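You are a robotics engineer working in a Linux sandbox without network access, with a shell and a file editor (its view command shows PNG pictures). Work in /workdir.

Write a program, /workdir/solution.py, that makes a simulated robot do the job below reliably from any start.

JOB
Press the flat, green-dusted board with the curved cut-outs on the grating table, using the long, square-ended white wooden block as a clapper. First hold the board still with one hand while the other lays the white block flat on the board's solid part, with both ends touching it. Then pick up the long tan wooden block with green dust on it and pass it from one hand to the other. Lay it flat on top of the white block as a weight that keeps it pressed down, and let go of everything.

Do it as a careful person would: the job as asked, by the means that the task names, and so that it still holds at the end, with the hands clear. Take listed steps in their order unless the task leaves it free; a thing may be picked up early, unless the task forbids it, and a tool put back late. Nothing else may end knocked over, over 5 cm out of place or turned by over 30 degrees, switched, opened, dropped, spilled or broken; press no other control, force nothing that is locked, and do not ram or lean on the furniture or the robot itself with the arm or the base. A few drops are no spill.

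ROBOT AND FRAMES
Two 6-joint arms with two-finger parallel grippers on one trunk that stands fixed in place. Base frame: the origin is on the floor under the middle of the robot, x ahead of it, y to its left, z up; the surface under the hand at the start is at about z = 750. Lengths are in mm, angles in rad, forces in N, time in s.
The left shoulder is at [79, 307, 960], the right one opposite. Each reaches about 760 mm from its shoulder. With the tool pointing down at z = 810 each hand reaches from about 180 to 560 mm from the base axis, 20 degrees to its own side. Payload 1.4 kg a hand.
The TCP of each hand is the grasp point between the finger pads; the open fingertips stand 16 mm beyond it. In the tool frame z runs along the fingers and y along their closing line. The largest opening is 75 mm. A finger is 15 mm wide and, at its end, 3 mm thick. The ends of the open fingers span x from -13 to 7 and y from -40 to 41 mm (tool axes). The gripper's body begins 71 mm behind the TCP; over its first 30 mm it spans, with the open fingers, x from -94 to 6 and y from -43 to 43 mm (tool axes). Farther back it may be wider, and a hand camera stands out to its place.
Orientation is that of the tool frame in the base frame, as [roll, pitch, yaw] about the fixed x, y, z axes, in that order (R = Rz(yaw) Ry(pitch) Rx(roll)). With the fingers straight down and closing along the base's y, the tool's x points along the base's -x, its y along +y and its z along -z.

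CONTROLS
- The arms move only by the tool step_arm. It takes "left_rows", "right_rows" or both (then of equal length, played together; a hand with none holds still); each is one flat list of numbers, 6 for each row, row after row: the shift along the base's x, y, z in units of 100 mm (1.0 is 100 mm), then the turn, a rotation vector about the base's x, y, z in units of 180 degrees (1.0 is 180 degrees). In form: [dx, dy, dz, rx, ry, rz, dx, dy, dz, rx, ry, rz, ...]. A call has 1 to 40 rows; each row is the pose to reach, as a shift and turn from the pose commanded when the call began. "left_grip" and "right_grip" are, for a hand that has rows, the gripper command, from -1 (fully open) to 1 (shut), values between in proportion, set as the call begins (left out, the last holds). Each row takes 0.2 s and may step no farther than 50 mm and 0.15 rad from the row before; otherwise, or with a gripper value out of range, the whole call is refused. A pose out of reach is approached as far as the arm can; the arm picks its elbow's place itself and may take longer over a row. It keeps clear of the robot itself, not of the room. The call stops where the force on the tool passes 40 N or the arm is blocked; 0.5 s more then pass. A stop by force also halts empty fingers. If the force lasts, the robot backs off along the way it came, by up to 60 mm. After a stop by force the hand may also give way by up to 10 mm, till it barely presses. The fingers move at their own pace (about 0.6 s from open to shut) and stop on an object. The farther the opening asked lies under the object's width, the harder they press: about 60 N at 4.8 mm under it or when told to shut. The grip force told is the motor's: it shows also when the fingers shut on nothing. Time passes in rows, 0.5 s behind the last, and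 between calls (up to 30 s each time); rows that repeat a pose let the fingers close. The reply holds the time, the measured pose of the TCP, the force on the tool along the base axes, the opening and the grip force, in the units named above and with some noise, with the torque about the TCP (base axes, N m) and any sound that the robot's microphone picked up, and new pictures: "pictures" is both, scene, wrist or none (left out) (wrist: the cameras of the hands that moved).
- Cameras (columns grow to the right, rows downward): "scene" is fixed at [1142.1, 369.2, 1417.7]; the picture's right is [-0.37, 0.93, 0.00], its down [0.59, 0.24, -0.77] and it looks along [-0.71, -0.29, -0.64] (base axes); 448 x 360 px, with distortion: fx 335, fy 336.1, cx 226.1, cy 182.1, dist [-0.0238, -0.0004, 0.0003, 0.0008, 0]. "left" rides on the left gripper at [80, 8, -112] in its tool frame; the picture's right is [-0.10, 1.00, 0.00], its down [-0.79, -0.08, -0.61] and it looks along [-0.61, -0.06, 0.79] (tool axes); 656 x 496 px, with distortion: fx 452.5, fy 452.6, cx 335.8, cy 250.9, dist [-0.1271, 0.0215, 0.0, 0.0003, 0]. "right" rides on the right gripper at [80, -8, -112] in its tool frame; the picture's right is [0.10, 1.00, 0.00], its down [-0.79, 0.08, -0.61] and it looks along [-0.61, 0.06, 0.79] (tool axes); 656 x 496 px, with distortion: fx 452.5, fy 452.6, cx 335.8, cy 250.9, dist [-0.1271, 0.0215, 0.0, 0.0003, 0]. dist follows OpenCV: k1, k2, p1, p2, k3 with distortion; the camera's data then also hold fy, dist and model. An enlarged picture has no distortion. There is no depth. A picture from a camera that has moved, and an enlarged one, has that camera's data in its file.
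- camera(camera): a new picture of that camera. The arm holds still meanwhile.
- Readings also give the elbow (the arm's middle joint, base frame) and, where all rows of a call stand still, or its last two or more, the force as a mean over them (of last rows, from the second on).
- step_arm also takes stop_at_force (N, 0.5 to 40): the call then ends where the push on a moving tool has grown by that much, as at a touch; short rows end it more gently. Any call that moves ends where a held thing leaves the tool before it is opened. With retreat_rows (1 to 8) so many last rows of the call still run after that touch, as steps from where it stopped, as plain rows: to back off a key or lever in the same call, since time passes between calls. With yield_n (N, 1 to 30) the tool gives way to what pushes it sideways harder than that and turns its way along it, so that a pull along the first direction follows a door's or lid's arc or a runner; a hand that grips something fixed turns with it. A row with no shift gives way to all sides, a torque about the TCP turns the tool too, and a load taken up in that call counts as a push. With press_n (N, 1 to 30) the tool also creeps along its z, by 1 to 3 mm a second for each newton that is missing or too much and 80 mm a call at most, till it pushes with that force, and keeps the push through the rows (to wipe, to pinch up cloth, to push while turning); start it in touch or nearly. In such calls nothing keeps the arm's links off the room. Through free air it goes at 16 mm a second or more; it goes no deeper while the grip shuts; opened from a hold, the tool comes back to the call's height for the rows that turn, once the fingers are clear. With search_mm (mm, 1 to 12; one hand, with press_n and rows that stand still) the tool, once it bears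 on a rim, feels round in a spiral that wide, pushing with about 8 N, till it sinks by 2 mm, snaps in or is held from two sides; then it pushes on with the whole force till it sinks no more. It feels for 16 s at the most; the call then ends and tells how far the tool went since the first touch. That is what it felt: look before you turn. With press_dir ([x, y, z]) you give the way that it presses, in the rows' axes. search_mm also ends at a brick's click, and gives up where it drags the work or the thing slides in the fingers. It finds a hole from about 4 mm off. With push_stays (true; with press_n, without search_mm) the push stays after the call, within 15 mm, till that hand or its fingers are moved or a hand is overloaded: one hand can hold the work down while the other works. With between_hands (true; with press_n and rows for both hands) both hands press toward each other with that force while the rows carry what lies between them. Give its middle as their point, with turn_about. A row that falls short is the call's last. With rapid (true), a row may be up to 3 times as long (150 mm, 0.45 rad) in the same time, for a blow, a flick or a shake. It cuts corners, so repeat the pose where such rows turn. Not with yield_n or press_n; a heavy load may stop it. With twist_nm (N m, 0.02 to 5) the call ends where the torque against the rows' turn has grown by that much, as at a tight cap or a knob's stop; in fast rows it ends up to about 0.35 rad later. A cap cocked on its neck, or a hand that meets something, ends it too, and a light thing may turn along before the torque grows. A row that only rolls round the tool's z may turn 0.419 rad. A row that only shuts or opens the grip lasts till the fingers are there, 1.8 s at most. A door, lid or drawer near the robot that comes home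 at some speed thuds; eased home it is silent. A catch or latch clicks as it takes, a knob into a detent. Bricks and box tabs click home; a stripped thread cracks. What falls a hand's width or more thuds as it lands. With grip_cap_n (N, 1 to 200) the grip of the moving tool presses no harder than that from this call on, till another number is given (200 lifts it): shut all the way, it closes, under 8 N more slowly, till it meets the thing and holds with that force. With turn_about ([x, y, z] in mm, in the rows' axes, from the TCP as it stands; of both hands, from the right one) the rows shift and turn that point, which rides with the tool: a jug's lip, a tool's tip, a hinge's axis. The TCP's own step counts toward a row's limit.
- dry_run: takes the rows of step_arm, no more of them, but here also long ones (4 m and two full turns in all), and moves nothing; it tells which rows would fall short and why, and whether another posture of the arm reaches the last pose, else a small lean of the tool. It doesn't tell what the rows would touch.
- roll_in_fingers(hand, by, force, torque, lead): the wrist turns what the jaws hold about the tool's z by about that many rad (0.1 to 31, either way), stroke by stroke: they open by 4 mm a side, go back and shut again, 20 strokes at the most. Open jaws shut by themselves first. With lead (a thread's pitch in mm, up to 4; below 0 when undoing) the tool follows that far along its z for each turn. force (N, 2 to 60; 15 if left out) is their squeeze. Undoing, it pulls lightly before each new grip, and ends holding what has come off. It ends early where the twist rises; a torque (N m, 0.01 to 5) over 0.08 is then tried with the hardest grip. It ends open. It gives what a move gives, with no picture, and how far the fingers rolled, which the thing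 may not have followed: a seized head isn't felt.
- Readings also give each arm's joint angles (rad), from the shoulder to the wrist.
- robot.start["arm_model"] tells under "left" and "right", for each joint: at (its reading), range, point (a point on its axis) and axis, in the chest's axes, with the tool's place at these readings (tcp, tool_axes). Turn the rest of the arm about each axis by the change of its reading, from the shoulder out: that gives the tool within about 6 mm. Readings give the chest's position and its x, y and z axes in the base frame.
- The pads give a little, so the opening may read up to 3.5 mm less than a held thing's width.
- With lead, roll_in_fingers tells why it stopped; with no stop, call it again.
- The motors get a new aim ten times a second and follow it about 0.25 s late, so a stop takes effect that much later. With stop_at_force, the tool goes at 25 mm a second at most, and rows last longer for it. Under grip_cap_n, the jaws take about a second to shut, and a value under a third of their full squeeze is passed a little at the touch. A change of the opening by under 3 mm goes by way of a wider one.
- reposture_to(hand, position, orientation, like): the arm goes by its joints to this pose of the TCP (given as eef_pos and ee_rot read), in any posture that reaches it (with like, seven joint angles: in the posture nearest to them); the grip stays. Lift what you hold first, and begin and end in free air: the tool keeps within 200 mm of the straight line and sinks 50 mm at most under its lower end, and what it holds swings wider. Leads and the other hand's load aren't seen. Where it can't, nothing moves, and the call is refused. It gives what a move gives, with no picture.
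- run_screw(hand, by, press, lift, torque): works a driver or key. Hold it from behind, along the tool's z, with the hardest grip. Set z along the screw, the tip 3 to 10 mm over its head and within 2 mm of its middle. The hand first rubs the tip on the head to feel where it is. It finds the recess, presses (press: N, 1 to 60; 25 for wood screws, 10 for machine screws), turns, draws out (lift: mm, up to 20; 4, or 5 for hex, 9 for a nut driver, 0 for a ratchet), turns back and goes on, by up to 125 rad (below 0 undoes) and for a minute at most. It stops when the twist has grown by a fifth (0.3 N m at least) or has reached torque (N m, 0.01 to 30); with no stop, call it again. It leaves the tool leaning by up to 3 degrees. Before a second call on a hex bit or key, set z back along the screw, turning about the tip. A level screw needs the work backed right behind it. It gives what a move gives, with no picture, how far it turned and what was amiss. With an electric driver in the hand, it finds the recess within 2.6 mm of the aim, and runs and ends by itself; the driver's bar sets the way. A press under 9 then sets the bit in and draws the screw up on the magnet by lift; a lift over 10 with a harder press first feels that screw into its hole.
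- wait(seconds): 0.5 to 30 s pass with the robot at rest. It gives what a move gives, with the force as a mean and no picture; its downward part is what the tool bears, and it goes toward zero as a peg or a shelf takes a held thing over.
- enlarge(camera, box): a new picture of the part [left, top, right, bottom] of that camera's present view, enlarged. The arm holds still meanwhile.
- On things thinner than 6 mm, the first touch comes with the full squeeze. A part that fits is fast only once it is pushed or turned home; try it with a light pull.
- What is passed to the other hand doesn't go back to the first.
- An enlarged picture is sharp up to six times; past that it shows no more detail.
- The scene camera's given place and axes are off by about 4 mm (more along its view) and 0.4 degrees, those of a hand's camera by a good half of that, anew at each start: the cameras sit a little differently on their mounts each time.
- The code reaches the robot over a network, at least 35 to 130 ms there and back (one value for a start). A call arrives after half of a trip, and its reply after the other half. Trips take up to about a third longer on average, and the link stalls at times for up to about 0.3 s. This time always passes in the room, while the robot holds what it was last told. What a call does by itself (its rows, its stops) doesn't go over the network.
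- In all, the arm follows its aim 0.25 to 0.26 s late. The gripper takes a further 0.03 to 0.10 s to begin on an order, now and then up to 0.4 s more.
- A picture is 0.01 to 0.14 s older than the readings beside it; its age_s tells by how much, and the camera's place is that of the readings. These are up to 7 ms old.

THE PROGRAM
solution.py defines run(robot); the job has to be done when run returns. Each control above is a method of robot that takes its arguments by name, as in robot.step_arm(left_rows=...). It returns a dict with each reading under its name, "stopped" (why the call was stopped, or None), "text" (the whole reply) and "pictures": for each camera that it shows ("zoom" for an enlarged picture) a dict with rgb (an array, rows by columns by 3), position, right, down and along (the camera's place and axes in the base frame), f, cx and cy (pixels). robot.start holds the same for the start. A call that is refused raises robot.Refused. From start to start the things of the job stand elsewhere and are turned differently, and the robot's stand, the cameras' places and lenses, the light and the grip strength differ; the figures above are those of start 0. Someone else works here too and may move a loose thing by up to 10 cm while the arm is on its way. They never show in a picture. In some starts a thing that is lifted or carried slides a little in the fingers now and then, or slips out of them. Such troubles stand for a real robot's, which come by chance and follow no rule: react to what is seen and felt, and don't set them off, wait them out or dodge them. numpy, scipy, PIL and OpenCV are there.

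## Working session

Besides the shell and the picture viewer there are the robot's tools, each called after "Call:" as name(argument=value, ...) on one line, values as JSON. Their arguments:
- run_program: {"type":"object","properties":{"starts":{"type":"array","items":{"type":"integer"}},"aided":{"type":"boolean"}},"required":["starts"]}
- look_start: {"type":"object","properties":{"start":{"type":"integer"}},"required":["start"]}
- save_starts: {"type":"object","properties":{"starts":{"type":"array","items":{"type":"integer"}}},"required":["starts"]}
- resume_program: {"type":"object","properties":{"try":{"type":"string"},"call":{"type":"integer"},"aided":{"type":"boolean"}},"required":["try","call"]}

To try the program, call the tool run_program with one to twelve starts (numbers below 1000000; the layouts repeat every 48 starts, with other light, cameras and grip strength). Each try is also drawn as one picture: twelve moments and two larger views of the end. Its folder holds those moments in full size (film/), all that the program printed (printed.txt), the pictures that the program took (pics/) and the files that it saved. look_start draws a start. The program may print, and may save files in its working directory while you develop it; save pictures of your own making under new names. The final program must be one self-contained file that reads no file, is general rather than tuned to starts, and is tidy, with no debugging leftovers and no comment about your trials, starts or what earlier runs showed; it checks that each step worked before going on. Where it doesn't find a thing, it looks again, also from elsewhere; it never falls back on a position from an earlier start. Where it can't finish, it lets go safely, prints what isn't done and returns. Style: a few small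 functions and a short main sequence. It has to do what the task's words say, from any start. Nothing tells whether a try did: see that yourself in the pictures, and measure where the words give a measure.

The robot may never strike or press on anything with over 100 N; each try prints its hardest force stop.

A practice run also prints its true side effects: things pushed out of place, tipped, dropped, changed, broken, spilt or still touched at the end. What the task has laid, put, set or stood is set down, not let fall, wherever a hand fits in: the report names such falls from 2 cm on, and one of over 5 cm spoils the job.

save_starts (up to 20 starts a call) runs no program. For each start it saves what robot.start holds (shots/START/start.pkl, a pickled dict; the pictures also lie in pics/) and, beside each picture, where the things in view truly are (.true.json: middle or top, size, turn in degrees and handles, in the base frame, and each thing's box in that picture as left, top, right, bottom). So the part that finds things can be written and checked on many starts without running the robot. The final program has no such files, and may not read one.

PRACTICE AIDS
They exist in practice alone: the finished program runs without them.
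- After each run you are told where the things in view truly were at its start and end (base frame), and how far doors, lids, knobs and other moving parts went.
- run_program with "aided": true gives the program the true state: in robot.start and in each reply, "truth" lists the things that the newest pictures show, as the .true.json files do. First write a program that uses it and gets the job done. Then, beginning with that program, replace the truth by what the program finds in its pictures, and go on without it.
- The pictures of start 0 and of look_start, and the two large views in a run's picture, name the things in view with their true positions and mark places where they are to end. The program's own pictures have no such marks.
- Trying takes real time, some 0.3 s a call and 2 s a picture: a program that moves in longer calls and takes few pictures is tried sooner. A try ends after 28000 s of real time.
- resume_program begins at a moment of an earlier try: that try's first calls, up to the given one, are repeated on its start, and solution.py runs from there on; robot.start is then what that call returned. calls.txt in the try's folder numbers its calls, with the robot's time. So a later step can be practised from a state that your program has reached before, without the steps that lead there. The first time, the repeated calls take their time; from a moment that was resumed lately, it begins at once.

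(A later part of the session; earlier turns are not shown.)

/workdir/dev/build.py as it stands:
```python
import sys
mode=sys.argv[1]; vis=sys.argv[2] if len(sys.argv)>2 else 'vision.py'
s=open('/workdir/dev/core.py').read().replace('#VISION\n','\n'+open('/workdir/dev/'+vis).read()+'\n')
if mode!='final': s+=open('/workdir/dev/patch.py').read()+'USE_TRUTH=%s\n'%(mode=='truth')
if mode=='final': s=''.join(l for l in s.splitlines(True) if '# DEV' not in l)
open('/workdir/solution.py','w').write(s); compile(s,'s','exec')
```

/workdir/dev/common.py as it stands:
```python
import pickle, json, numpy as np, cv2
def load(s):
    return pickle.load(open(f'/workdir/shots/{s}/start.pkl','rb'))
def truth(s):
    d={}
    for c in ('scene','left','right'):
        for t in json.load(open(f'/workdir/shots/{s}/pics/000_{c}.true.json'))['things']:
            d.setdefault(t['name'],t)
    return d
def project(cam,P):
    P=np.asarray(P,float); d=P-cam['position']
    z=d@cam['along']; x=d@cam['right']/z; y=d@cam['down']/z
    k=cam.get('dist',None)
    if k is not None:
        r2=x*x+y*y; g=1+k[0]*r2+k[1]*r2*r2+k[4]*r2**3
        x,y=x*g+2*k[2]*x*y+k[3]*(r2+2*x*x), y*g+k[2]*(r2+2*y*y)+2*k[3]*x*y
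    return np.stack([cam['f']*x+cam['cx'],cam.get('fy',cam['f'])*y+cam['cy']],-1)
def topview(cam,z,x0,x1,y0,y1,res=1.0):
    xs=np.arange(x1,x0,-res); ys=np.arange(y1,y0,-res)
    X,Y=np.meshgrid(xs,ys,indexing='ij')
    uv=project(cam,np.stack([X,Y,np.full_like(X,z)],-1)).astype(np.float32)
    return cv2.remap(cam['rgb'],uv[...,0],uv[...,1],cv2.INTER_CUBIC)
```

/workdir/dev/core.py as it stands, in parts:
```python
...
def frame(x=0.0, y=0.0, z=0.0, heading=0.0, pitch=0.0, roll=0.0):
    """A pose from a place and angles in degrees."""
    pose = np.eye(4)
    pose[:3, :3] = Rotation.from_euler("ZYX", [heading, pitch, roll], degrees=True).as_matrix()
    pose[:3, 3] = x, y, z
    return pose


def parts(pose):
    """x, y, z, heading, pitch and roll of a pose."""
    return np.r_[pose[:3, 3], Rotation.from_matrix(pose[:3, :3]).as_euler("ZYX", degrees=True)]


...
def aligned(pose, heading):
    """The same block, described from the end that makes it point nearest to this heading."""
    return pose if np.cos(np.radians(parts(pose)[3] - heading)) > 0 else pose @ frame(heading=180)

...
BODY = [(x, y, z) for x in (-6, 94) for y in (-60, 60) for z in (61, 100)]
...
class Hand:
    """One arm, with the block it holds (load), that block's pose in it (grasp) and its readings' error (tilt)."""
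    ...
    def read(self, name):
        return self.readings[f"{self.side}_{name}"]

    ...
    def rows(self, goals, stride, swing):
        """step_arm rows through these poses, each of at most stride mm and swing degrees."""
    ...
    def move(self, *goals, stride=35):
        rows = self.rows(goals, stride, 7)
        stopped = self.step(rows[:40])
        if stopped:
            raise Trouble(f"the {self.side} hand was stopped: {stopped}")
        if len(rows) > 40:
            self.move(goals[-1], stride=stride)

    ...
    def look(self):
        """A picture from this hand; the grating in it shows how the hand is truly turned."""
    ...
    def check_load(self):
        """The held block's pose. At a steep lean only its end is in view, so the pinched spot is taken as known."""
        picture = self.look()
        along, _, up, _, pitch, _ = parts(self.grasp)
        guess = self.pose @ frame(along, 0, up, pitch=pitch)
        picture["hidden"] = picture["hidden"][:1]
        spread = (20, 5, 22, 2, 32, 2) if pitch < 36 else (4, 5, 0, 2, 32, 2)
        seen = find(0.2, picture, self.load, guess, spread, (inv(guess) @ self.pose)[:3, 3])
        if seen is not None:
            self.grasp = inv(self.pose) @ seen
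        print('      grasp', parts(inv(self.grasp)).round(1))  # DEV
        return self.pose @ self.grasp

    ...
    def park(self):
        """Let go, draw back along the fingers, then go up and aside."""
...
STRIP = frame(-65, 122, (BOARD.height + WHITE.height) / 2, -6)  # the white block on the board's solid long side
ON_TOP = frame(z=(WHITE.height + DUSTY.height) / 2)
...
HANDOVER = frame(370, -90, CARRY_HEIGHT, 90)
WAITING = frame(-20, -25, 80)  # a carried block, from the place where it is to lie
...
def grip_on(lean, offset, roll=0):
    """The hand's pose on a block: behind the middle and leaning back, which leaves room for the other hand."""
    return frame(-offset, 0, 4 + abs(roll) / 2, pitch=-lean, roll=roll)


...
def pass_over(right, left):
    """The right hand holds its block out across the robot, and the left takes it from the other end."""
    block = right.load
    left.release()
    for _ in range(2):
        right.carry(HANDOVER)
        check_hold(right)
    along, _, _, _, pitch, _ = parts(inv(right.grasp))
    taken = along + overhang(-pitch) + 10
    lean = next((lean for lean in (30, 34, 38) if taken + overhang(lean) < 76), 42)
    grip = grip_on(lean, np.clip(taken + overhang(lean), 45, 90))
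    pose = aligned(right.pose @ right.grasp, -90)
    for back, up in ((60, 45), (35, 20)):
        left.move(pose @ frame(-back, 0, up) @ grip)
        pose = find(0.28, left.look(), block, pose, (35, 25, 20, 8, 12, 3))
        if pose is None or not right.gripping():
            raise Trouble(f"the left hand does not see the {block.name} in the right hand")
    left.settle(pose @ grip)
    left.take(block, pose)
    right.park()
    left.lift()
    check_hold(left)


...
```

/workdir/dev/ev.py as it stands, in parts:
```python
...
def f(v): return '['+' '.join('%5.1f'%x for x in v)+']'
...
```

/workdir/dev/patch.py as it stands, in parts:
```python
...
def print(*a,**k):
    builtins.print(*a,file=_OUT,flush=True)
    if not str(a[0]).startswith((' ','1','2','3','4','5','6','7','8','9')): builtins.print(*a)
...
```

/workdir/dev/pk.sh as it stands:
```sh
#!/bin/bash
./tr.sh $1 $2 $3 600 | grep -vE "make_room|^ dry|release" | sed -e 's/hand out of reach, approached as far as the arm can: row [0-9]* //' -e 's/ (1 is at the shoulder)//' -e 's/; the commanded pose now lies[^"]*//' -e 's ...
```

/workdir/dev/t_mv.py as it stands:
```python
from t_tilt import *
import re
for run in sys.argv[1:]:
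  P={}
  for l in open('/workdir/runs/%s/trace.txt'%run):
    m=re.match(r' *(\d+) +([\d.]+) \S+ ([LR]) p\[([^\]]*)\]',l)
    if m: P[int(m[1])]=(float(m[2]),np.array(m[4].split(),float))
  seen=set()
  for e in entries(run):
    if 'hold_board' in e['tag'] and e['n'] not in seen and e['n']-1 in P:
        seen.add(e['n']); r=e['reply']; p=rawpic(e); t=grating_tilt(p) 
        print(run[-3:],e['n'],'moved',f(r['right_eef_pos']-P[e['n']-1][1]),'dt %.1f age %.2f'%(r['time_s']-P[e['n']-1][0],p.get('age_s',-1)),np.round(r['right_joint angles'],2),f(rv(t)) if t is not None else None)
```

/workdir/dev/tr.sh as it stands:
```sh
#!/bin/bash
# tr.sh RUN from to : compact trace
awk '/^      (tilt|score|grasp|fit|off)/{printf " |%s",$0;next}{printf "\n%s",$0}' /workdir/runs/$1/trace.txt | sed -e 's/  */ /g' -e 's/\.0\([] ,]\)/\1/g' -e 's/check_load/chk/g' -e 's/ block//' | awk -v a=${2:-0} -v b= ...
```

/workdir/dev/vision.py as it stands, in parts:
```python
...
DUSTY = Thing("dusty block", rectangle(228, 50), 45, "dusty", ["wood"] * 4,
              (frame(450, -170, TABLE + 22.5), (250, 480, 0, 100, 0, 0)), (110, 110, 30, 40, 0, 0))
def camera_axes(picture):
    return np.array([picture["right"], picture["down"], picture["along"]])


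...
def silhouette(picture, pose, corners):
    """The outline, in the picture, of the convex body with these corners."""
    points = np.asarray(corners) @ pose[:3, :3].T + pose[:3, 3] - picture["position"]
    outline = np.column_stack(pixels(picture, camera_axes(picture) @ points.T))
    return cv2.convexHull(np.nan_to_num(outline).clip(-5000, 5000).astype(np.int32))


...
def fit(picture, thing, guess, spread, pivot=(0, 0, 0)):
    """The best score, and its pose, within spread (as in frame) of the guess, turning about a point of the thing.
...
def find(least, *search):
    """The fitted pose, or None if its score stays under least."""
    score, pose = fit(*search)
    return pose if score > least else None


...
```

View /workdir/dev/a.png

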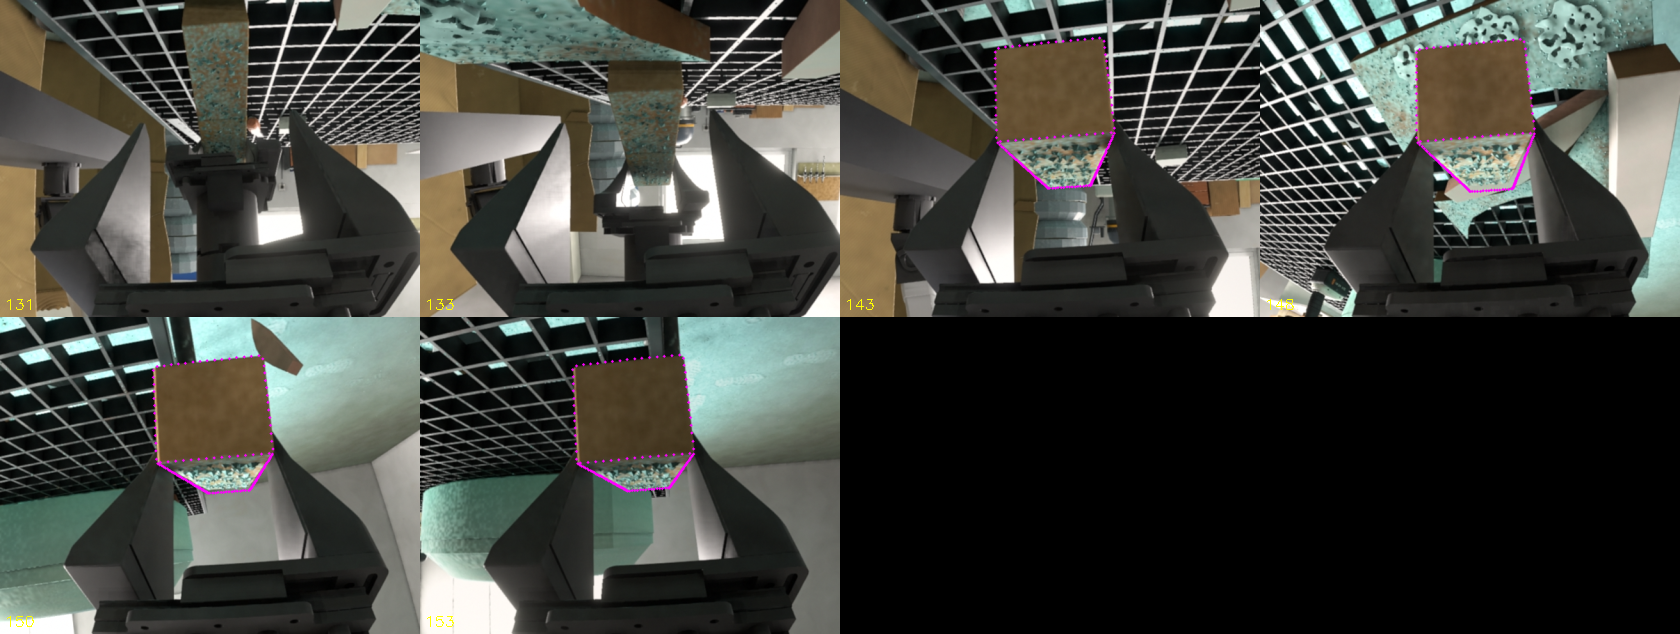

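```bash
cd /workdir/dev; python3 - <<'E'
from common import truth
import numpy as np
B=np.array([truth(s)['routed offcut']['centre'][:2] for s in range(48)]); o=np.argsort(B[:,0]); print([(int(s),*B[s].astype(int).tolist()) for s in o[:8]],[(int(s),*B[s].astype(int).tolist()) for s in o[-6:]],B.min(0),B.max(0))
E
grep -h "short by" ../runs/02[2-8]*/trace.txt | grep " L p" | grep -v "pass_over/move" | sed -e 's/F\[.*approached as far as the arm can://' -e 's/(1 is at the shoulder)//' | cut -c1-220 | head -30; grep -h "dry" ../runs/028_start107/trace.txt | sort | uniq -c | sort -rn | head -4
cat > ../solution.py <<'E'
import numpy as np
E
python3 - <<'E'
s=open('core.py').read().replace('#VISION\n',open('vision.py').read())
s=''.join(l for l in s.splitlines(True) if '# DEV' not in l)
s+='''
import re
def run(robot):
    readings=dict(robot.start); left,right=Hand(robot,"left",readings),Hand(robot,"right",readings)
    right.park(); left.park(); first=True
    for lean,off in ((30,45),(34,72),(38,80),(42,90),(47,97)):
        g=grip_on(lean,off); left.move(aligned(HANDOVER,-90)@g); print('lean',lean,off,parts(inv(g)@inv(aligned(HANDOVER,-90))@left.pose).round())
        for bx,by in ((540,60),(540,160),(580,60),(580,160),(620,160),(720,60),(720,160)):
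            out=[]
            for place in (frame(bx,by,761)@STRIP,frame(bx,by,761)@STRIP@ON_TOP):
                for goals in ((place@WAITING,),(place@WAITING,place)):
                    t=robot.dry_run(left_rows=left.rows([p@g for p in goals],40,8).ravel().tolist())["text"]
                    m=re.findall(r"short by ([\\d.]+) mm and ([\\d.]+) rad",t)
                    if m and first: print(t); first=False
                    out.append('ok' if not m else '%d/%.2f'%tuple(np.array(m,float).max(0)))
            print('  ',bx,by,out)
'''
open('../solution.py','w').write(s)
E
```

```text
[(38, 503, 103), (0, 534, 76), (45, 534, 72), (22, 534, 30), (16, 546, 108), (39, 550, 107), (30, 551, 102), (14, 551, 152)] [(36, 671, 107), (19, 672, 167), (13, 705, 107), (25, 719, 107), (24, 732, 107), (18, 737, 57)] [503.   4.] [737. 167.]
 51  84.6 set_down/release/fingers L p[525.8 293.0 791.7]  row 1 (row 1: the arm can't take that pose from this posture; short by 0.0 mm and 0.052 rad)"] R[788.2][-3.9 -4.2 12.4]
 73 107.0 pick/settle L p[310.6 -136.5 810.1]  row 3 (row 3: the arm would meet the robot's body; short by 7.0 mm and 0.0 rad)"] 
 74 107.7 pick/settle L p[310.7 -136.0 809.5]  row 1 (row 1: the arm would meet the robot's body; short by 10.0 mm and 0.0 rad)"] 
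 75 108.5 pick/settle L p[310.7 -135.9 809.5]  row 1 (row 1: the arm would meet the robot's body; short by 10.0 mm and 0.0 rad)"] 
 76 109.3 pick/settle L p[310.7 -135.9 809.4]  row 1 (row 1: the arm would meet the robot's body; short by 9.0 mm and 0.0 rad)"] 
 30  46.7 pick/settle L p[301.9 -194.2 796.5]  row 1 (row 1: the arm would meet the robot's body; short by 8.0 mm and 0.017 rad)"] 
 31  47.5 pick/settle L p[301.8 -194.1 796.5]  row 1 (row 1: the arm would meet the robot's body; short by 8.0 mm and 0.017 rad)"] 
 32  48.3 pick/settle L p[301.8 -194.1 796.4]  row 1 (row 1: the arm would meet the robot's body; short by 8.0 mm and 0.017 rad)"] 
 18  27.1 pick/settle L p[296.3 -136.6 788.5]  row 1 (row 1: the arm would meet the robot's body; short by 8.0 mm and 0.017 rad)"] 
 19  27.8 pick/settle L p[296.4 -136.6 788.5]  row 1 (row 1: the arm would meet the robot's body; short by 5.0 mm and 0.017 rad)"] 
 20  28.6 pick/settle L p[296.4 -136.6 788.5]  row 1 (row 1: the arm would meet the robot's body; short by 6.0 mm and 0.017 rad)"] 
 95 158.8 set_down/release/fingers L p[537.7 243.2 788.2]  row 1 (row 1: the arm can't take that pose from this posture; short by 0.0 mm and 0.052 rad)"] R[794.8][-4.5 -2.4 13.6]
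 93 139.5 set_down/release/fingers L p[504.8 143.5 788.5]  row 1 (row 1: the arm can't take that pose from this posture; short by 0.0 mm and 0.052 rad)"] R[790.6][-4.1 -2.5 13.2]
159 252.0 set_down/release/fingers L p[504.3 142.6 833.5]  row 1 (row 1: the arm can't take that pose from this posture; short by 0.0 mm and 0.052 rad)"] R[996.9][-1.7 0.6 -0.9]
 93 141.2 set_down/release/fingers L p[435.5 229.6 794.0]  row 1 (row 1: the arm can't take that pose from this posture; short by 0.0 mm and 0.052 rad)"] R[793.7][-3.9 -2.4 14.2]
162 269.2 set_down/release/fingers L p[436.5 232.1 838.7]  row 1 (row 1: the arm can't take that pose from this posture; short by 0.0 mm and 0.052 rad)"] R[996.2][-1.7 -0.1 -0.5]
 18  34.2 pick/lift/carry/move L p[381.3 -142.0 828.7]  row 6 (row 6: the arm can't take that pose from this posture; short by 13.0 mm and 0.0 rad)"] 
 50  92.5 set_down/release/fingers L p[527.3 283.4 787.2]  row 1 (row 1: the arm can't take that pose from this posture; short by 0.0 mm and 0.052 rad)"] R[788.4][-3.7 -4.5 12.1]
     36       dry right hand would fall short: row 16, 17, 18, 19, 20, 21, 22, 23, 24, 25, 26, 27 (row 16: joint 6 at its end (1 is at the shoulder); short by 2.0 mm and 0.07 rad
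     20       dry right hand would fall short: row 17, 18, 19, 20, 21, 22, 23, 24, 25, 26, 27 (row 17: joint 6 at its end (1 is at the shoulder); short by 6.0 mm and 0.14 rad; no
     18       dry right hand would fall short: row 16, 17, 18, 19, 20, 21, 22, 23, 24, 25, 26, 27 (row 16: joint 6 at its end (1 is at the shoulder); short by 3.0 mm and 0.087 ra
     14       dry right hand would fall short: row 17, 18, 19, 20, 21, 22, 23, 24, 25, 26, 27 (row 17: joint 6 at its end (1 is at the shoulder); short by 5.0 mm and 0.14 rad; no
```

Call:
run_program(starts=[14], aided=true)

```text
start 14: the program ran to its end; ended at 21 s after 149 calls; force stops 0; side effects: none; picture: runs/032_start14/film.png
truly, at the start (base frame, mm): routed offcut middle [551.0, 152.0, 761.0], turned 180.0 degrees; white wooden block middle [288.0, -70.0, 774.0], turned 180.0 degrees; dusty wooden block middle [394.0, -242.0, 772.0], turned -149.0 degrees; thin wooden sliver middle [466.0, 97.0, 764.0], turned 180.0 degrees
truly, at the end (base frame, mm): routed offcut middle [551.0, 152.0, 761.0], turned 180.0 degrees; white wooden block middle [288.0, -70.0, 774.0], turned 180.0 degrees; dusty wooden block middle [394.0, -242.0, 772.0], turned -149.0 degrees; thin wooden sliver middle [466.0, 97.0, 764.0], turned 180.0 degrees; wood file middle [442.0, -548.0, 765.0], turned -81.0 degrees; white foam scrap middle [521.0, -478.0, 764.0], turned -168.0 degrees; medium hex key middle [361.0, -630.0, 754.0], turned -174.0 degrees; steel rule middle [265.0, -672.0, 751.0], turned 94.0 degrees
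lean 30 45 [ 1. -4.  4.  1.  0.  0.]
   540 60 ['ok', 'ok', 'ok', 'ok']
   540 160 ['ok', 'ok', 'ok', 'ok']
   580 60 ['ok', 'ok', 'ok', 'ok']
   580 160 ['ok', 'ok', 'ok', 'ok']
   620 160 ['ok', 'ok', 'ok', 'ok']
   720 60 ['ok', 'ok', 'ok', 'ok']
   720 160 ['ok', 'ok', 'ok', 'ok']
lean 34 72 [-2. -1. -7.  0.  1. -1.]
   540 60 ['ok', 'ok', 'ok', 'ok']
   540 160 ['ok', 'ok', 'ok', 'ok']
   580 60 ['ok', 'ok', 'ok', 'ok']
   580 160 ['ok', 'ok', 'ok', 'ok']
   620 160 ['ok', 'ok', 'ok', 'ok']
   720 60 ['ok', 'ok', 'ok', 'ok']
   720 160 ['ok', 'ok', 'ok', 'ok']
lean 38 80 [ 2.  0.  1. -0. -0.  0.]
   540 60 ['ok', 'ok', 'ok', 'ok']
   540 160 ['ok', 'ok', 'ok', 'ok']
   580 60 ['ok', 'ok', 'ok', 'ok']
   580 160 ['ok', 'ok', 'ok', 'ok']
   620 160 ['ok', 'ok', 'ok', 'ok']
   720 60 ['ok', 'ok', 'ok', 'ok']
   720 160 ['ok', 'ok', 'ok', 'ok']
lean 42 90 [-1.  0. -1.  0.  0. -0.]
   540 60 ['ok', 'ok', 'ok', 'ok']
   540 160 ['ok', 'ok', 'ok', 'ok']
   580 60 ['ok', 'ok', 'ok', 'ok']
   580 160 ['ok', 'ok', 'ok', 'ok']
   620 160 ['ok', 'ok', 'ok', 'ok']
   720 60 ['ok', 'ok', 'ok', 'ok']
   720 160 ['ok', 'ok', 'ok', 'ok']
lean 47 97 [ 1. -0. -1. -0.  0.  0.]
   540 60 ['ok', 'ok', 'ok', 'ok']
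   540 160 ['ok', 'ok', 'ok', 'ok']
   580 60 ['ok', 'ok', 'ok', 'ok']
   580 160 ['ok', 'ok', 'ok', 'ok']
   620 160 ['ok', 'ok', 'ok', 'ok']
   720 60 ['ok', 'ok', 'ok', 'ok']
   720 160 ['ok', 'ok', 'ok', 'ok']
```

```bash
cd /workdir/runs/027_start110; ls pics/*.png | sed 's/pics\///;s/.png//' | awk -F_ '$1>108 && $1<160' | tr '\n' ' '; echo; sed -n 88,126p calls.txt | tr '\n' ';'; echo; head -5 calls.txt; cat pics/148_left.json
```

```text
111_right 115_right 117_right 119_left 126_right 129_right 131_left 133_left 143_left 145_zoom 148_left 150_left 151_zoom 153_left 154_zoom 
88 154.6 s step_arm;89 156.7 s step_arm;90 156.8 s camera;91 159.3 s step_arm;92 161.7 s step_arm;93 161.9 s camera;94 165.0 s step_arm;95 165.1 s camera;96 169.9 s step_arm;97 170.1 s camera;98 173.7 s step_arm;99 176.9 s step_arm;100 178.4 s step_arm;101 179.2 s step_arm;102 180.1 s step_arm;103 180.2 s camera;104 183.1 s step_arm;105 183.2 s camera;106 188.6 s step_arm;107 188.7 s camera;108 192.8 s step_arm;109 192.9 s camera;110 199.0 s step_arm;111 199.9 s step_arm;112 201.5 s step_arm;113 203.1 s step_arm;114 204.5 s step_arm;115 208.0 s step_arm;116 209.7 s step_arm;117 209.8 s camera;118 213.1 s step_arm;119 213.2 s enlarge;120 217.8 s step_arm;121 217.9 s camera;122 221.4 s step_arm;123 221.6 s camera;124 223.4 s enlarge;125 226.0 s step_arm;126 226.2 s camera;
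1 1.0 s step_arm
2 2.9 s step_arm
3 3.9 s step_arm
4 5.7 s step_arm
5 5.9 s camera
{"position": [256.9, 262.8, 1024.8], "right": [0.3174, 0.9327, -0.1714], "down": [0.691, -0.1037, 0.7154], "along": [0.6495, -0.3456, -0.6773], "f": 452.5, "cx": 335.8, "cy": 250.9, "fy": 452.6, "dist": [-0.1271, 0.0215, 0.0, 0.0003, 0], "model": "radial", "age_s": 0.045}
```

```bash
cat > /workdir/solution.py <<'E'
def run(robot):
    print(robot.start["text"])
E
```

```text
(no output)
```

Call:
resume_program(try="027_start110", call=120, aided=true)

```text
start 110: the program ran to its end; ended at 215 s after 0 calls; force stops 0; side effects: mdf offcut was pushed out of place; mdf sliver was pushed out of place; pine block is still touched; picture: runs/033_start110/film.png
truly, at the start (base frame, mm): routed offcut middle [551.0, 152.0, 761.0], turned 180.0 degrees; white wooden block middle [288.0, -70.0, 774.0], turned 180.0 degrees; dusty wooden block middle [394.0, -242.0, 772.0], turned -149.0 degrees; thin wooden sliver middle [466.0, 97.0, 764.0], turned 180.0 degrees; wood file middle [442.0, -548.0, 765.0], turned -81.0 degrees; white foam scrap middle [521.0, -478.0, 764.0], turned -168.0 degrees
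truly, at the end (base frame, mm): routed offcut middle [613.0, 233.0, 761.0], turned -168.0 degrees; white wooden block middle [519.0, 342.0, 796.0], turned 2.0 degrees; dusty wooden block middle [412.0, 205.0, 849.0], turned -18.0 degrees; thin wooden sliver middle [522.0, 207.0, 764.0], turned -161.0 degrees; wood file middle [442.0, -548.0, 765.0], turned -81.0 degrees; white foam scrap middle [521.0, -478.0, 764.0], turned -168.0 degrees; medium hex key middle [361.0, -630.0, 754.0], turned -174.0 degrees; steel rule middle [265.0, -672.0, 751.0], turned 94.0 degrees
time_s: 215.3
left_eef_pos: [352.7, 229.0, 926.4]
left_ee_rot: [-3.011, 0.155, 2.97]
left_wrist_force: [2.9, -1.4, 0.5]
left_torque: [-0.44, 0.26, -0.51]
left_grip_width: 49.9
left_gripper_force: 45.5
left_joint angles: [0.166, 0.152, 0.0, 1.866, 0.969, 1.438, -0.005]
left_elbow: [120.3, 291.0, 1222.2]
right_eef_pos: [321.0, -379.7, 985.1]
right_ee_rot: [-3.135, -0.01, 3.082]
right_wrist_force: [2.6, 0.1, 0.6]
right_torque: [-0.03, 0.02, 0.03]
right_grip_width: 75.1
right_gripper_force: 0.0
right_joint angles: [-0.258, 0.175, 0.0, 1.616, 1.36, 1.58, -0.199]
right_elbow: [124.8, -315.5, 1219.1]
left joints allow a turn about the tool's z of: [2.094, -2.094]
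chest position: [0.2, 0.2, 959.9]
chest axes: [[1.0, 0.0, 0.0], [0.0, 1.0, 0.0], [0.0, 0.0, 1.0]]
```

```bash
cd /workdir/dev; cat > t_110b.py <<'E'
from t_tilt import *
import json,os
from PIL import Image
def get(n):
    fn='/workdir/runs/027_start110/pics/%d_left.png'%n
    q={k:np.array(v) if isinstance(v,list) else v for k,v in json.load(open(fn[:-3]+'json')).items()}; q['rgb']=np.array(Image.open(fn).convert('RGB'))
    A=camera_axes(q); M=np.array([[-0.1,1,0],[-0.79,-0.08,-0.61],[-0.61,-0.06,0.79]]); U,_,V=np.linalg.svd(M); Rt=A.T@(U@V)
    pose=np.eye(4); pose[:3,:3]=Rt@np.diag([-1,1,-1]); pose[:3,3]=q['position']-Rt@(80,8,-112)
    q['cast']=0; q['hidden']=[silhouette(q,pose,BODY)]; return q,pose
q,pose=get(143); ims=[]
for g in (grip_on(42,90),grip_on(38,80),grip_on(34,72)):
  for sp in ((4,5,0,2,32,2),(20,5,22,2,32,2)):
    guess=pose@inv(g); sc,p=fit(q,DUSTY,guess,sp,(inv(guess)@pose)[:3,3]); print(f(parts(g)),sp,'%.2f'%sc,f(parts(inv(p)@pose)))
E
python3 t_110b.py; python3 - <<'E'
import pickle,numpy as np
R=pickle.load(open('/workdir/dev/re.pkl','rb'))
L=[r for r in R if 'check_load' in r[2] and not (r[0]=='028_start110' and r[1]>152)]
L.sort(key=lambda r:r[7])
for r in L[:14]: print(r[0],r[1],r[2][-28:],r[3],'%.2f'%r[7],r[9].round())
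print([ (r[0],r[1],round(r[7],2),r[9].round().tolist()) for r in L if abs(r[9][4])>5])
E
```

```text
[-90.0   0.0   4.0   0.0 -42.0   0.0] (4, 5, 0, 2, 32, 2) 0.46 [-86.6  -1.1   1.9  -1.2 -10.1  -3.1]
[-90.0   0.0   4.0   0.0 -42.0   0.0] (20, 5, 22, 2, 32, 2) 0.83 [-96.8  -1.3  24.4   0.1 -41.7  -0.4]
[-80.0   0.0   4.0   0.0 -38.0   0.0] (4, 5, 0, 2, 32, 2) 0.45 [-83.4  -0.7   5.3  -1.0 -17.1  -2.8]
[-80.0   0.0   4.0   0.0 -38.0   0.0] (20, 5, 22, 2, 32, 2) 0.83 [-96.5  -1.3  24.3   0.2 -41.7  -0.3]
[-72.0   0.0   4.0   0.0 -34.0   0.0] (4, 5, 0, 2, 32, 2) 0.51 [-72.0   0.4   4.0  -0.9 -24.3  -2.6]
[-72.0   0.0   4.0   0.0 -34.0   0.0] (20, 5, 22, 2, 32, 2) 0.80 [-94.5  -1.2  23.4   0.7 -41.0  -0.4]
026_start45 153 set_down/check_load dusty 0.47 [ 6. -4.  6. -1.  3.]
026_start42 117 set_down/check_load dusty 0.49 [ 4. -3.  0. -1.  0.]
023_start29 150 set_down/check_load dusty 0.53 [-1. -1.  1. -0.  1.]
026_start39 123 set_down/check_load dusty 0.55 [0. 1. 3. 0. 1.]
026_start41 117 s_over/check_hold/check_load dusty 0.57 [ 1.  2.  2. -0. -0.]
026_start35 89 s_over/check_hold/check_load dusty 0.57 [ 5.  8. -1. -0. -1.]
026_start38 137 set_down/check_load dusty 0.57 [ 0. -1.  5.  0. -0.]
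026_start47 78 s_over/check_hold/check_load dusty 0.58 [-2. 10.  4. -0. -1.]
026_start45 143 set_down/check_load dusty 0.59 [ 7. -2.  3. -0. -1.]
026_start45 145 set_down/take_aim/check_load dusty 0.59 [ 7. -1.  3.  0. -0.]
026_start47 108 set_down/check_load dusty 0.59 [ 6. -1. -7.  0.  0.]
026_start35 91 s_over/check_hold/check_load dusty 0.60 [ 5.  8. -0.  0. -0.]
023_start29 136 check_load dusty 0.60 [-3. -2.  5. -0. -1.]
026_start41 115 s_over/check_hold/check_load dusty 0.60 [ 1.  1.  4. -0.  0.]
[('022_start13', 99, np.float32(0.64), [1.0, 1.0, 5.0, 0.0, 5.0]), ('023_start29', 66, np.float32(0.93), [-2.0, 0.0, 10.0, 0.0, 5.0])]
```

```bash
cd /workdir/dev; python3 - <<'E'
def sub(s,a,b):
    assert s.count(a)==1,(a,s.count(a)); return s.replace(a,b)
c=open('core.py').read()
c=sub(c,'''        """The held block's pose. At a steep lean only its end is in view, so the pinched spot is taken as known."""
''','''        """The held block's pose. At a steep lean only its end is in view, so a small turn is tried first."""
''')
c=sub(c,'''        spread = (20, 5, 22, 2, 32, 2) if pitch < 36 else (4, 5, 0, 2, 32, 2)
        seen = find(0.2, picture, self.load, guess, spread, (inv(guess) @ self.pose)[:3, 3])
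        if seen is not None:
''','''        turned, slid = (4, 5, 0, 2, 32, 2), (20, 5, 22, 2, 32, 2)
        for spread in [slid] if pitch < 36 else [turned, slid]:
            seen = find(0.35, picture, self.load, guess, spread, (inv(guess) @ self.pose)[:3, 3])
            if seen is not None and abs(parts(inv(guess) @ seen)[4]) < 8:
                break
        if seen is not None:
''')
c=sub(c,'pose = find(0.28, left.look()','pose = find(0.35, left.look()')
open('core.py','w').write(c)
import pickle,numpy as np
R=pickle.load(open('re.pkl','rb'))
print(sorted(round(float(r[7]),2) for r in R if r[2].endswith('pass_over') and not (r[0]=='028_start110' and r[1]>152))[:8])
E
python3 build.py vision
```

```text
[0.66, 0.67, 0.68, 0.69, 0.69, 0.69, 0.74, 0.76]
```

Call:
run_program(starts=[107,110,111,13,28,39], aided=true)

```text
start 107: the program ran to its end; ended at 191 s after 139 calls; force stops 0; side effects: none; picture: runs/034_start107/film.png
truly, at the start (base frame, mm): routed offcut middle [627.0, 157.0, 761.0], turned 180.0 degrees; white wooden block middle [470.0, -66.0, 774.0], turned 4.0 degrees; dusty wooden block middle [289.0, -269.0, 772.0], turned 178.0 degrees; thin wooden sliver middle [496.0, 93.0, 764.0], turned 180.0 degrees
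truly, at the end (base frame, mm): routed offcut middle [626.0, 157.0, 761.0], turned 180.0 degrees; white wooden block middle [564.0, 281.0, 796.0], turned -6.0 degrees; dusty wooden block middle [571.0, 279.0, 842.0], turned -6.0 degrees; wood file middle [546.0, -548.0, 765.0], turned -81.0 degrees; medium hex key middle [465.0, -630.0, 754.0], turned -174.0 degrees; steel rule middle [369.0, -672.0, 751.0], turned 94.0 degrees; white foam scrap middle [625.0, -478.0, 764.0], turned -168.0 degrees; thin wooden sliver middle [494.0, 103.0, 764.0], turned 178.0 degrees
white block left [416. -84. 778.   4. -30.   0.]
dusty block right [ 228. -284.  776.   -2.    0.    0.]

start 110: the program ran to its end; ended at 277 s after 162 calls; force stops 0; side effects: none; picture: runs/034_start110/film.png
truly, at the start (base frame, mm): routed offcut middle [551.0, 152.0, 761.0], turned 180.0 degrees; white wooden block middle [288.0, -70.0, 774.0], turned 180.0 degrees; dusty wooden block middle [394.0, -242.0, 772.0], turned -149.0 degrees; thin wooden sliver middle [466.0, 97.0, 764.0], turned 180.0 degrees; wood file middle [442.0, -548.0, 765.0], turned -81.0 degrees; white foam scrap middle [521.0, -478.0, 764.0], turned -168.0 degrees
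truly, at the end (base frame, mm): routed offcut middle [551.0, 152.0, 761.0], turned 180.0 degrees; white wooden block middle [479.0, 272.0, 796.0], turned -5.0 degrees; dusty wooden block middle [478.0, 274.0, 842.0], turned -4.0 degrees; wood file middle [442.0, -548.0, 765.0], turned -81.0 degrees; white foam scrap middle [521.0, -478.0, 764.0], turned -168.0 degrees; medium hex key middle [361.0, -630.0, 754.0], turned -174.0 degrees; steel rule middle [265.0, -672.0, 751.0], turned 94.0 degrees; thin wooden sliver middle [466.0, 97.0, 764.0], turned 180.0 degrees
white block right [206. -75. 778.   1.  -8.  -0.]
dusty block right [ 338. -279.  776.   32.  -28.    0.]
Trouble: the dusty block is not in the right hand.
dusty block right [ 319. -283.  776.   33.  -28.    0.]
Trouble: the dusty block is not in the right hand.
dusty block right [ 274. -278.  776.   26.   -8.   -0.]

start 111: the program ran to its end; ended at 288 s after 169 calls; force stops 0; side effects: none; picture: runs/034_start111/film.png
truly, at the start (base frame, mm): routed offcut middle [669.0, 107.0, 761.0], turned 180.0 degrees; white wooden block middle [390.0, -120.0, 774.0], turned 2.0 degrees; dusty wooden block middle [506.0, -346.0, 772.0], turned 36.0 degrees; thin wooden sliver middle [544.0, 55.0, 764.0], turned 180.0 degrees
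truly, at the end (base frame, mm): routed offcut middle [651.0, 93.0, 761.0], turned 179.0 degrees; white wooden block middle [585.0, 219.0, 796.0], turned 172.0 degrees; dusty wooden block middle [583.0, 220.0, 842.0], turned 172.0 degrees; wood file middle [569.0, -598.0, 765.0], turned -81.0 degrees; medium hex key middle [488.0, -680.0, 754.0], turned -174.0 degrees; steel rule middle [392.0, -722.0, 751.0], turned 94.0 degrees; white foam scrap middle [648.0, -528.0, 764.0], turned -168.0 degrees
white block left [ 350. -126.  778.    1.  -30.    0.]
Trouble: the white block is not where it was expected.
white block left [ 321. -159.  796.   -3.  -22.    0.]
Trouble: the white block is not where it was expected.
white block right [ 357. -214.  782.   -3.  -28.    0.]
Trouble: the board is not where it was expected.
Trouble: the board is not where it was expected.
dusty block right [ 463. -385.  776.   36.  -28.    0.]

start 13: the program ran to its end; ended at 252 s after 158 calls; force stops 0; side effects: none; picture: runs/034_start13/film.png
truly, at the start (base frame, mm): routed offcut middle [705.0, 107.0, 761.0], turned 180.0 degrees; white wooden block middle [367.0, -23.0, 774.0], turned 89.0 degrees; dusty wooden block middle [571.0, -314.0, 772.0], turned 85.0 degrees; thin wooden sliver middle [598.0, 33.0, 767.0], turned 102.0 degrees
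truly, at the end (base frame, mm): routed offcut middle [704.0, 107.0, 761.0], turned 180.0 degrees; white wooden block middle [647.0, 231.0, 796.0], turned 173.0 degrees; dusty wooden block middle [652.0, 230.0, 842.0], turned -7.0 degrees; wood file middle [605.0, -598.0, 765.0], turned -81.0 degrees; medium hex key middle [524.0, -680.0, 754.0], turned -174.0 degrees; steel rule middle [428.0, -722.0, 751.0], turned 94.0 degrees
white block left [376.  15. 778. -91. -30.   0.]
Trouble: the white block is not where it was expected.
white block left [341.   8. 774. -91. -30.   0.]
Trouble: the white block is not where it was expected.
white block left [293. -15. 777. -90. -30.   0.]
Trouble: the white block is not in the left hand.
white block left [291.  -7. 778. -90. -30.   0.]
dusty block right [ 587. -256.  780.  -94.    0.    8.]

start 28: the program ran to its end; ended at 231 s after 144 calls; force stops 0; side effects: none; picture: runs/034_start28/film.png
truly, at the start (base frame, mm): routed offcut middle [553.0, 157.0, 761.0], turned 180.0 degrees; white wooden block middle [299.0, -70.0, 774.0], turned 180.0 degrees; dusty wooden block middle [334.0, -223.0, 772.0], turned 51.0 degrees; thin wooden sliver middle [463.0, 105.0, 764.0], turned 180.0 degrees; wood file middle [453.0, -548.0, 765.0], turned -81.0 degrees
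truly, at the end (base frame, mm): routed offcut middle [553.0, 157.0, 761.0], turned 180.0 degrees; white wooden block middle [489.0, 279.0, 796.0], turned -6.0 degrees; dusty wooden block middle [480.0, 283.0, 842.0], turned 174.0 degrees; wood file middle [453.0, -548.0, 765.0], turned -81.0 degrees; white foam scrap middle [532.0, -478.0, 764.0], turned -168.0 degrees; medium hex key middle [372.0, -630.0, 754.0], turned -174.0 degrees; steel rule middle [276.0, -672.0, 751.0], turned 94.0 degrees; thin wooden sliver middle [463.0, 105.0, 764.0], turned 180.0 degrees
white block right [231. -80. 778.   1.  -8.  -0.]
Trouble: the white block is not where it was expected.
white block right [264. -63. 779.   0.  -8.   0.]
dusty block right [ 302. -278.  776.   51.  -28.    0.]

start 39: the program ran to its end; ended at 226 s after 144 calls; force stops 0; side effects: none; picture: runs/034_start39/film.png
truly, at the start (base frame, mm): routed offcut middle [550.0, 107.0, 761.0], turned 180.0 degrees; white wooden block middle [296.0, -120.0, 774.0], turned 180.0 degrees; dusty wooden block middle [334.0, -298.0, 772.0], turned -171.0 degrees; thin wooden sliver middle [460.0, 55.0, 764.0], turned 180.0 degrees; wood file middle [450.0, -598.0, 765.0], turned -81.0 degrees; white foam scrap middle [529.0, -528.0, 764.0], turned -168.0 degrees
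truly, at the end (base frame, mm): routed offcut middle [550.0, 108.0, 761.0], turned 180.0 degrees; white wooden block middle [495.0, 233.0, 796.0], turned -5.0 degrees; dusty wooden block middle [490.0, 234.0, 842.0], turned -6.0 degrees; wood file middle [450.0, -598.0, 765.0], turned -81.0 degrees; white foam scrap middle [529.0, -528.0, 764.0], turned -168.0 degrees; medium hex key middle [369.0, -680.0, 754.0], turned -174.0 degrees; steel rule middle [273.0, -722.0, 751.0], turned 94.0 degrees; thin wooden sliver middle [460.0, 55.0, 764.0], turned 180.0 degrees
white block right [ 229. -114.  778.   -0.   -8.   -0.]
dusty block right [ 266. -299.  776.    8.   -8.    0.]
Trouble: the dusty block is not where it was expected.
dusty block right [ 285. -365.  775.    8.   -8.   -0.]
```

```bash
cd /workdir/dev; ./tr.sh 034_start111 0 100 420 | grep -vE "^ *dry|make_room|release" | sed -e 's/fit [a-z_]* //' -e 's/hand out of reach, approached as far as the arm can: row [0-9]* //' -e 's/ (1 is at the shoulder)//' -e 's/; the commanded pose now lies[^"]*//' | cut -c1-300 | head -60; grep "off board" ../runs/034*/trace.txt | sed 's/.*start//'
```

```text
white left [ 350. -126. 778. 1. -30. 0.]
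 9 13.7 pick/move L p[351.2 -125.7 893.4] F[-5.6 10.4 -2.6] w74.9 0 | tilt [ 3.5 0.7 -2.1] 3887 | white 0.95 [395.3 -129.7 777.7 1.8 0 0] err [5.3 -9.7 3.7 -0.2] tilt 0
 11 16.4 pick/move L p[351.3 -133.5 849] F[3.5 -5.9 0.8] w74.9 0 | tilt [ 3.7 0.7 -2. ] 3212 | white 0.75 [365.9 -162.1 791.5 -3.3 0 0] err [-37.1 -0.1 17.5 -2.3] tilt 0
Trouble: the white is not where it was expected.
white left [ 321. -159. 796. -3. -22. 0.]
 21 30.7 pick/move L p[324.5 -161.8 908.8] F[-5 12.1 -3.2] w74.9 0 | tilt [ 3.2 0.6 -2.2] 4497 | white 0.49 [416.5 -217.2 778.4 -3.3 0 0] err [-1.5 -11.2 4.4 -0.3] tilt 0
Trouble: the white is not where it was expected.
white right [ 357. -214. 782. -3. -28. 0.]
 33 43 pick/move R p[359.4 -216.8 896] F[-1.7 -1.3 1.4] w74.9 0 | tilt [ 1.1 -2.7 -2.7] 2378 | white 0.97 [423 -210.1 772.4 -3.4 0 0] err [5 -4.1 -1.6 -0.4] tilt 0
 35 46.4 pick/move R p[363.6 -203.9 840.2] F[-0.7 -1 2.5] w74.9 0 | tilt [ 1. -2.4 -2.6] 2989 | white 0.97 [423 -209.6 769.6 -3.3 0 0] err [5 -3.6 -4.4 -0.3] tilt 0
 37 50 pick/settle R p[363.2 -205.4 821.5] F[0 1 1.4] w74.9 0 | tilt [ 1.1 -2.6 -2.4] 2668 | white 0.97 [423 -210.3 769.7 -3.2 0 0] err [5 -4.3 -4.3 -0.2] tilt 0
 39 55.8 pick/settle R p[361.7 -206.2 773.2] F[-1.4 -0.5 1.9] w74.9 0 
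 40 57.4 pick/take/fingers R p[361.2 -206.4 772.3] F[-3 -0.8 2.1] w49.9 54 
 41 59.4 pick/lift/carry/move R p[348.2 -211.2 883.6] F[-0.1 0.2 -6.3] w49.9 54 | tilt [ 0.1 -2.8 -2.8] 1400 | white 0.93 [409.1 -216.6 876.6 -3.1 3 -1.7] err [5.1 -4.6 -3.4 -0.1] tilt 4 | grasp [-61.4 2. 3.9 -0. -27.3 -0.5]
 44 65.3 pass_over/carry/move R p[375.1 -156.9 894.7] F[-5.4 -1.6 -3.2] w49.9 54 | tilt [-1.1 -0.5 -2.4] 457 | white 0.81 [377.1 -95.5 892.1 89.2 -1.2 2.2] err [4.1 6.5 -0.9 -0.8] tilt 4 | grasp [-61.4 1.2 3.8 0. -27.2 -0.6]
 46 67.6 pass_over/carry/move R p[370.2 -150.3 885.4] F[3.8 -0.3 -1.5] w49.9 54 | tilt [-0.6 -1.1 -2.7] 467 | white 0.83 [371.2 -88.9 881.8 90.3 -0.1 0.7] err [4.2 7.1 -1.2 -0.7] tilt 3 | grasp [-61.4 1.4 3.7 -0.1 -27.6 -0.2]
 48 73.4 pass_over/move L p[370.1 42.1 932.3] F[-2.1 2.5 1.2] w74.9 0 | tilt [ 0.9 -0.5 -1.7] 2745 | white 0.87 [362.8 -101 885.5 -89 -1.2 -2.7] err [-3.2 -6 2.5 0] tilt 3
 50 76.7 pass_over/move L p[362.7 1.9 905.6] F[-3.4 1.6 0.3] w74.9 0 | tilt [ 1. -0.7 -1.9] 2452 | white 0.84 [362.4 -101 884.8 -89 -0.9 -3] err [-3.6 -6 1.8 -0] tilt 3
 52 81.3 pass_over/settle L p[360.7 -35.3 889.8] F[-3.8 3.2 -0.1] w74.9 0 
 53 82.8 pass_over/take/fingers L p[361.1 -36.3 890.1] F[-0.9 2.5 0.2] w49.8 54 
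 55 85.4 pass_over/park/move R p[373.3 -173.5 944.4] F[0.1 0.5 -0.7] w74.8 0 
 56 88.8 pass_over/park/move R p[320.6 -377.6 995.1] F[-5 0.3 -2.2] w74.8 0 
 57 89.5 pass_over/lift/carry/move L p[355.4 -27.1 886] F[4.9 -1.8 -2.7] w49.8 54 | tilt [ 1.7 -0.5 -1.7] 2098 | white 0.86 [355.6 -92.5 877.7 -88.4 2.3 -1.8] err [-5.4 -7.5 3.7 0.6] tilt 3 | grasp [-65.6 1.4 5.7 0. -30. -0.3] | fit survey board 0.57 [672.9 108.1 761 -0.4 0 0] err [3.9 1.1 0 -0.4] t
 60 95.9 carry/move L p[511.6 208.3 888.1] F[-6.3 1.2 -3.3] w49.8 53 
 61 97.1 hold_board/fingers R p[320.3 -378.4 995] F[-3.7 0.7 -1.5] w0.2 41 
 62 100.2 hold_board/move R p[455.9 -11.8 931.2] F[-2.8 -2.8 -1.2] w0.2 40 ['right (row 12: joint 4 at its end; short by 12 mm and 0.017 rad)'] | tilt [ 2.4 -5.4 -2.9] 1710 | board 0.57 [667.3 99.3 741.5 -1.1 0 0] err [-1.7 -7.7 -19.5 -1.1] tilt 0
 64 104.2 hold_board/move R p[456.6 0 826.6] F[-7.5 -4.2 -0.3] w0.2 41 | tilt [-2. 1.5 -2.9] 2470 | board 0.51 [694.7 122.4 771.4 -0.6 0 0] err [25.7 15.4 10.4 -0.6] tilt 0
 66 109.4 hold_board/settle R p[486.3 24 823.3] F[4.3 2.2 0.2] w0.2 41 
 67 110.3 hold_board/settle R p[484.3 22.4 818.5] F[-1.4 -2.1 0.1] w0.2 41 
 68 112.8 hold_board/bear_down R p[485.7 23.3 787.1] F[0.6 -0.4 5.5] w0.2 41 
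 69 115.4 hold_board/bear_down R p[496.4 30.2 772.2] F[-1 -0.2 3.7] w0.2 41 
 70 118 hold_board/bear_down R p[500.7 33.3 763.5] F[-3.6 -2.1 10.2] w0.2 40 
 71 120.5 hold_board/bear_down R p[500.6 33.5 763.2] F[-7.8 -5.9 13.3] w0.2 41 | tilt [ 1.1 -0.2 -2.5] 423 | board 0.33 [592.2 74.9 798.2 -8.7 0 0] err [-76.8 -32.1 37.2 -8.7] tilt 0
Trouble: the board is not where it was expected.
 77 131.3 carry/move L p[455 216.6 886.2] F[7.8 0.1 -3.2] w49.8 54 
 78 132.1 hold_board/fingers R p[320.3 -377.2 997] F[-2.6 2.3 -1.6] w0.2 41 
 79 134.8 hold_board/move R p[369.3 2 976.4] F[-7.6 -8.3 -4.5] w0.2 40 | tilt [ 0.4 -1.9 -2.8] 1505 | board 0.44 [656.5 83.3 768.2 -2 0 0] err [5.5 -10.7 7.2 -1] tilt 0
Trouble: the board is not where it was expected.
 85 144.7 carry/move L p[509.6 205 890.5] F[-9.3 3.4 -3.7] w49.8 54 
 86 145.5 hold_board/fingers R p[322.3 -378.9 987.1] F[-3.5 0.7 -1.7] w0.2 40 
 87 148.4 hold_board/move R p[441.5 -17.5 947.6] F[-8 -7 -2.1] w0.2 40 | tilt [ 0.2 -2.2 -3. ] 2081 | board 0.53 [656.8 91.9 760.7 -2.7 0 0] err [5.8 -2.1 -0.3 -1.7] tilt 0
 89 152.9 hold_board/move R p[442.2 -1.7 834.8] F[4.8 3.5 0.2] w0.2 41 | tilt [ 0.5 -1.6 -2.9] 2092 | board 0.56 [654.4 84 761.7 -3.5 0 0] err [3.4 -10 0.7 -2.5] tilt 0
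 91 157.6 hold_board/settle R p[436.9 -5.5 809.7] F[0.5 -0.9 1] w0.2 41 
 92 158.4 hold_board/settle R p[437.4 -6.5 809.7] F[2.4 0.1 0.8] w0.2 41 
 93 160.9 hold_board/bear_down R p[440.4 -5.4 787.1] F[-1 -1 8.5] w0.2 40 
 94 163.5 hold_board/bear_down R p[440.6 -5.6 786.7] F[-2.4 -1.9 12.1] w0.2 41 | tilt [ 0.7 -1.7 -2.7] 1528 | board 0.50 [658.5 88.7 757.1 -2 0 0] err [7.5 -5.3 -3.9 -1] tilt 0 | off board [-4. 3. 4.] | fit survey board 0.51 [656.4 94 761 -1.7 0 0] err [5.4 0 0 -0.7] tilt 0 | tilt [ 1. 1.3 -2.2] 123
 98 169.7 set_down/take_aim/carry/move L p[526.6 225.3 851] F[-1.2 -0.1 -1.3] w49.8 54 R[786.7][-3.1 -1.9 12.2] | tilt [ 0.8 1.5 -2.6] 1351 | white 0.90 [594.2 214 844.2 -8.2 0.5 -0.5] err [5.2 -3 1.2 -0.2] tilt 1 | grasp [-68.6 1.5 6.2 0.2 -30.6 -0.5] | fit set_down white block 0.37 [594.6 216.2 84
107/trace.txt:      off board [8. 9. 2.]
110/trace.txt:      off board [ 5.  4. -2.]
111/trace.txt:      off board [-4.  3.  4.]
13/trace.txt:      off board [5. 5. 4.]
28/trace.txt:      off board [1. 4. 1.]
39/trace.txt:      off board [-4.  3.  1.]
```

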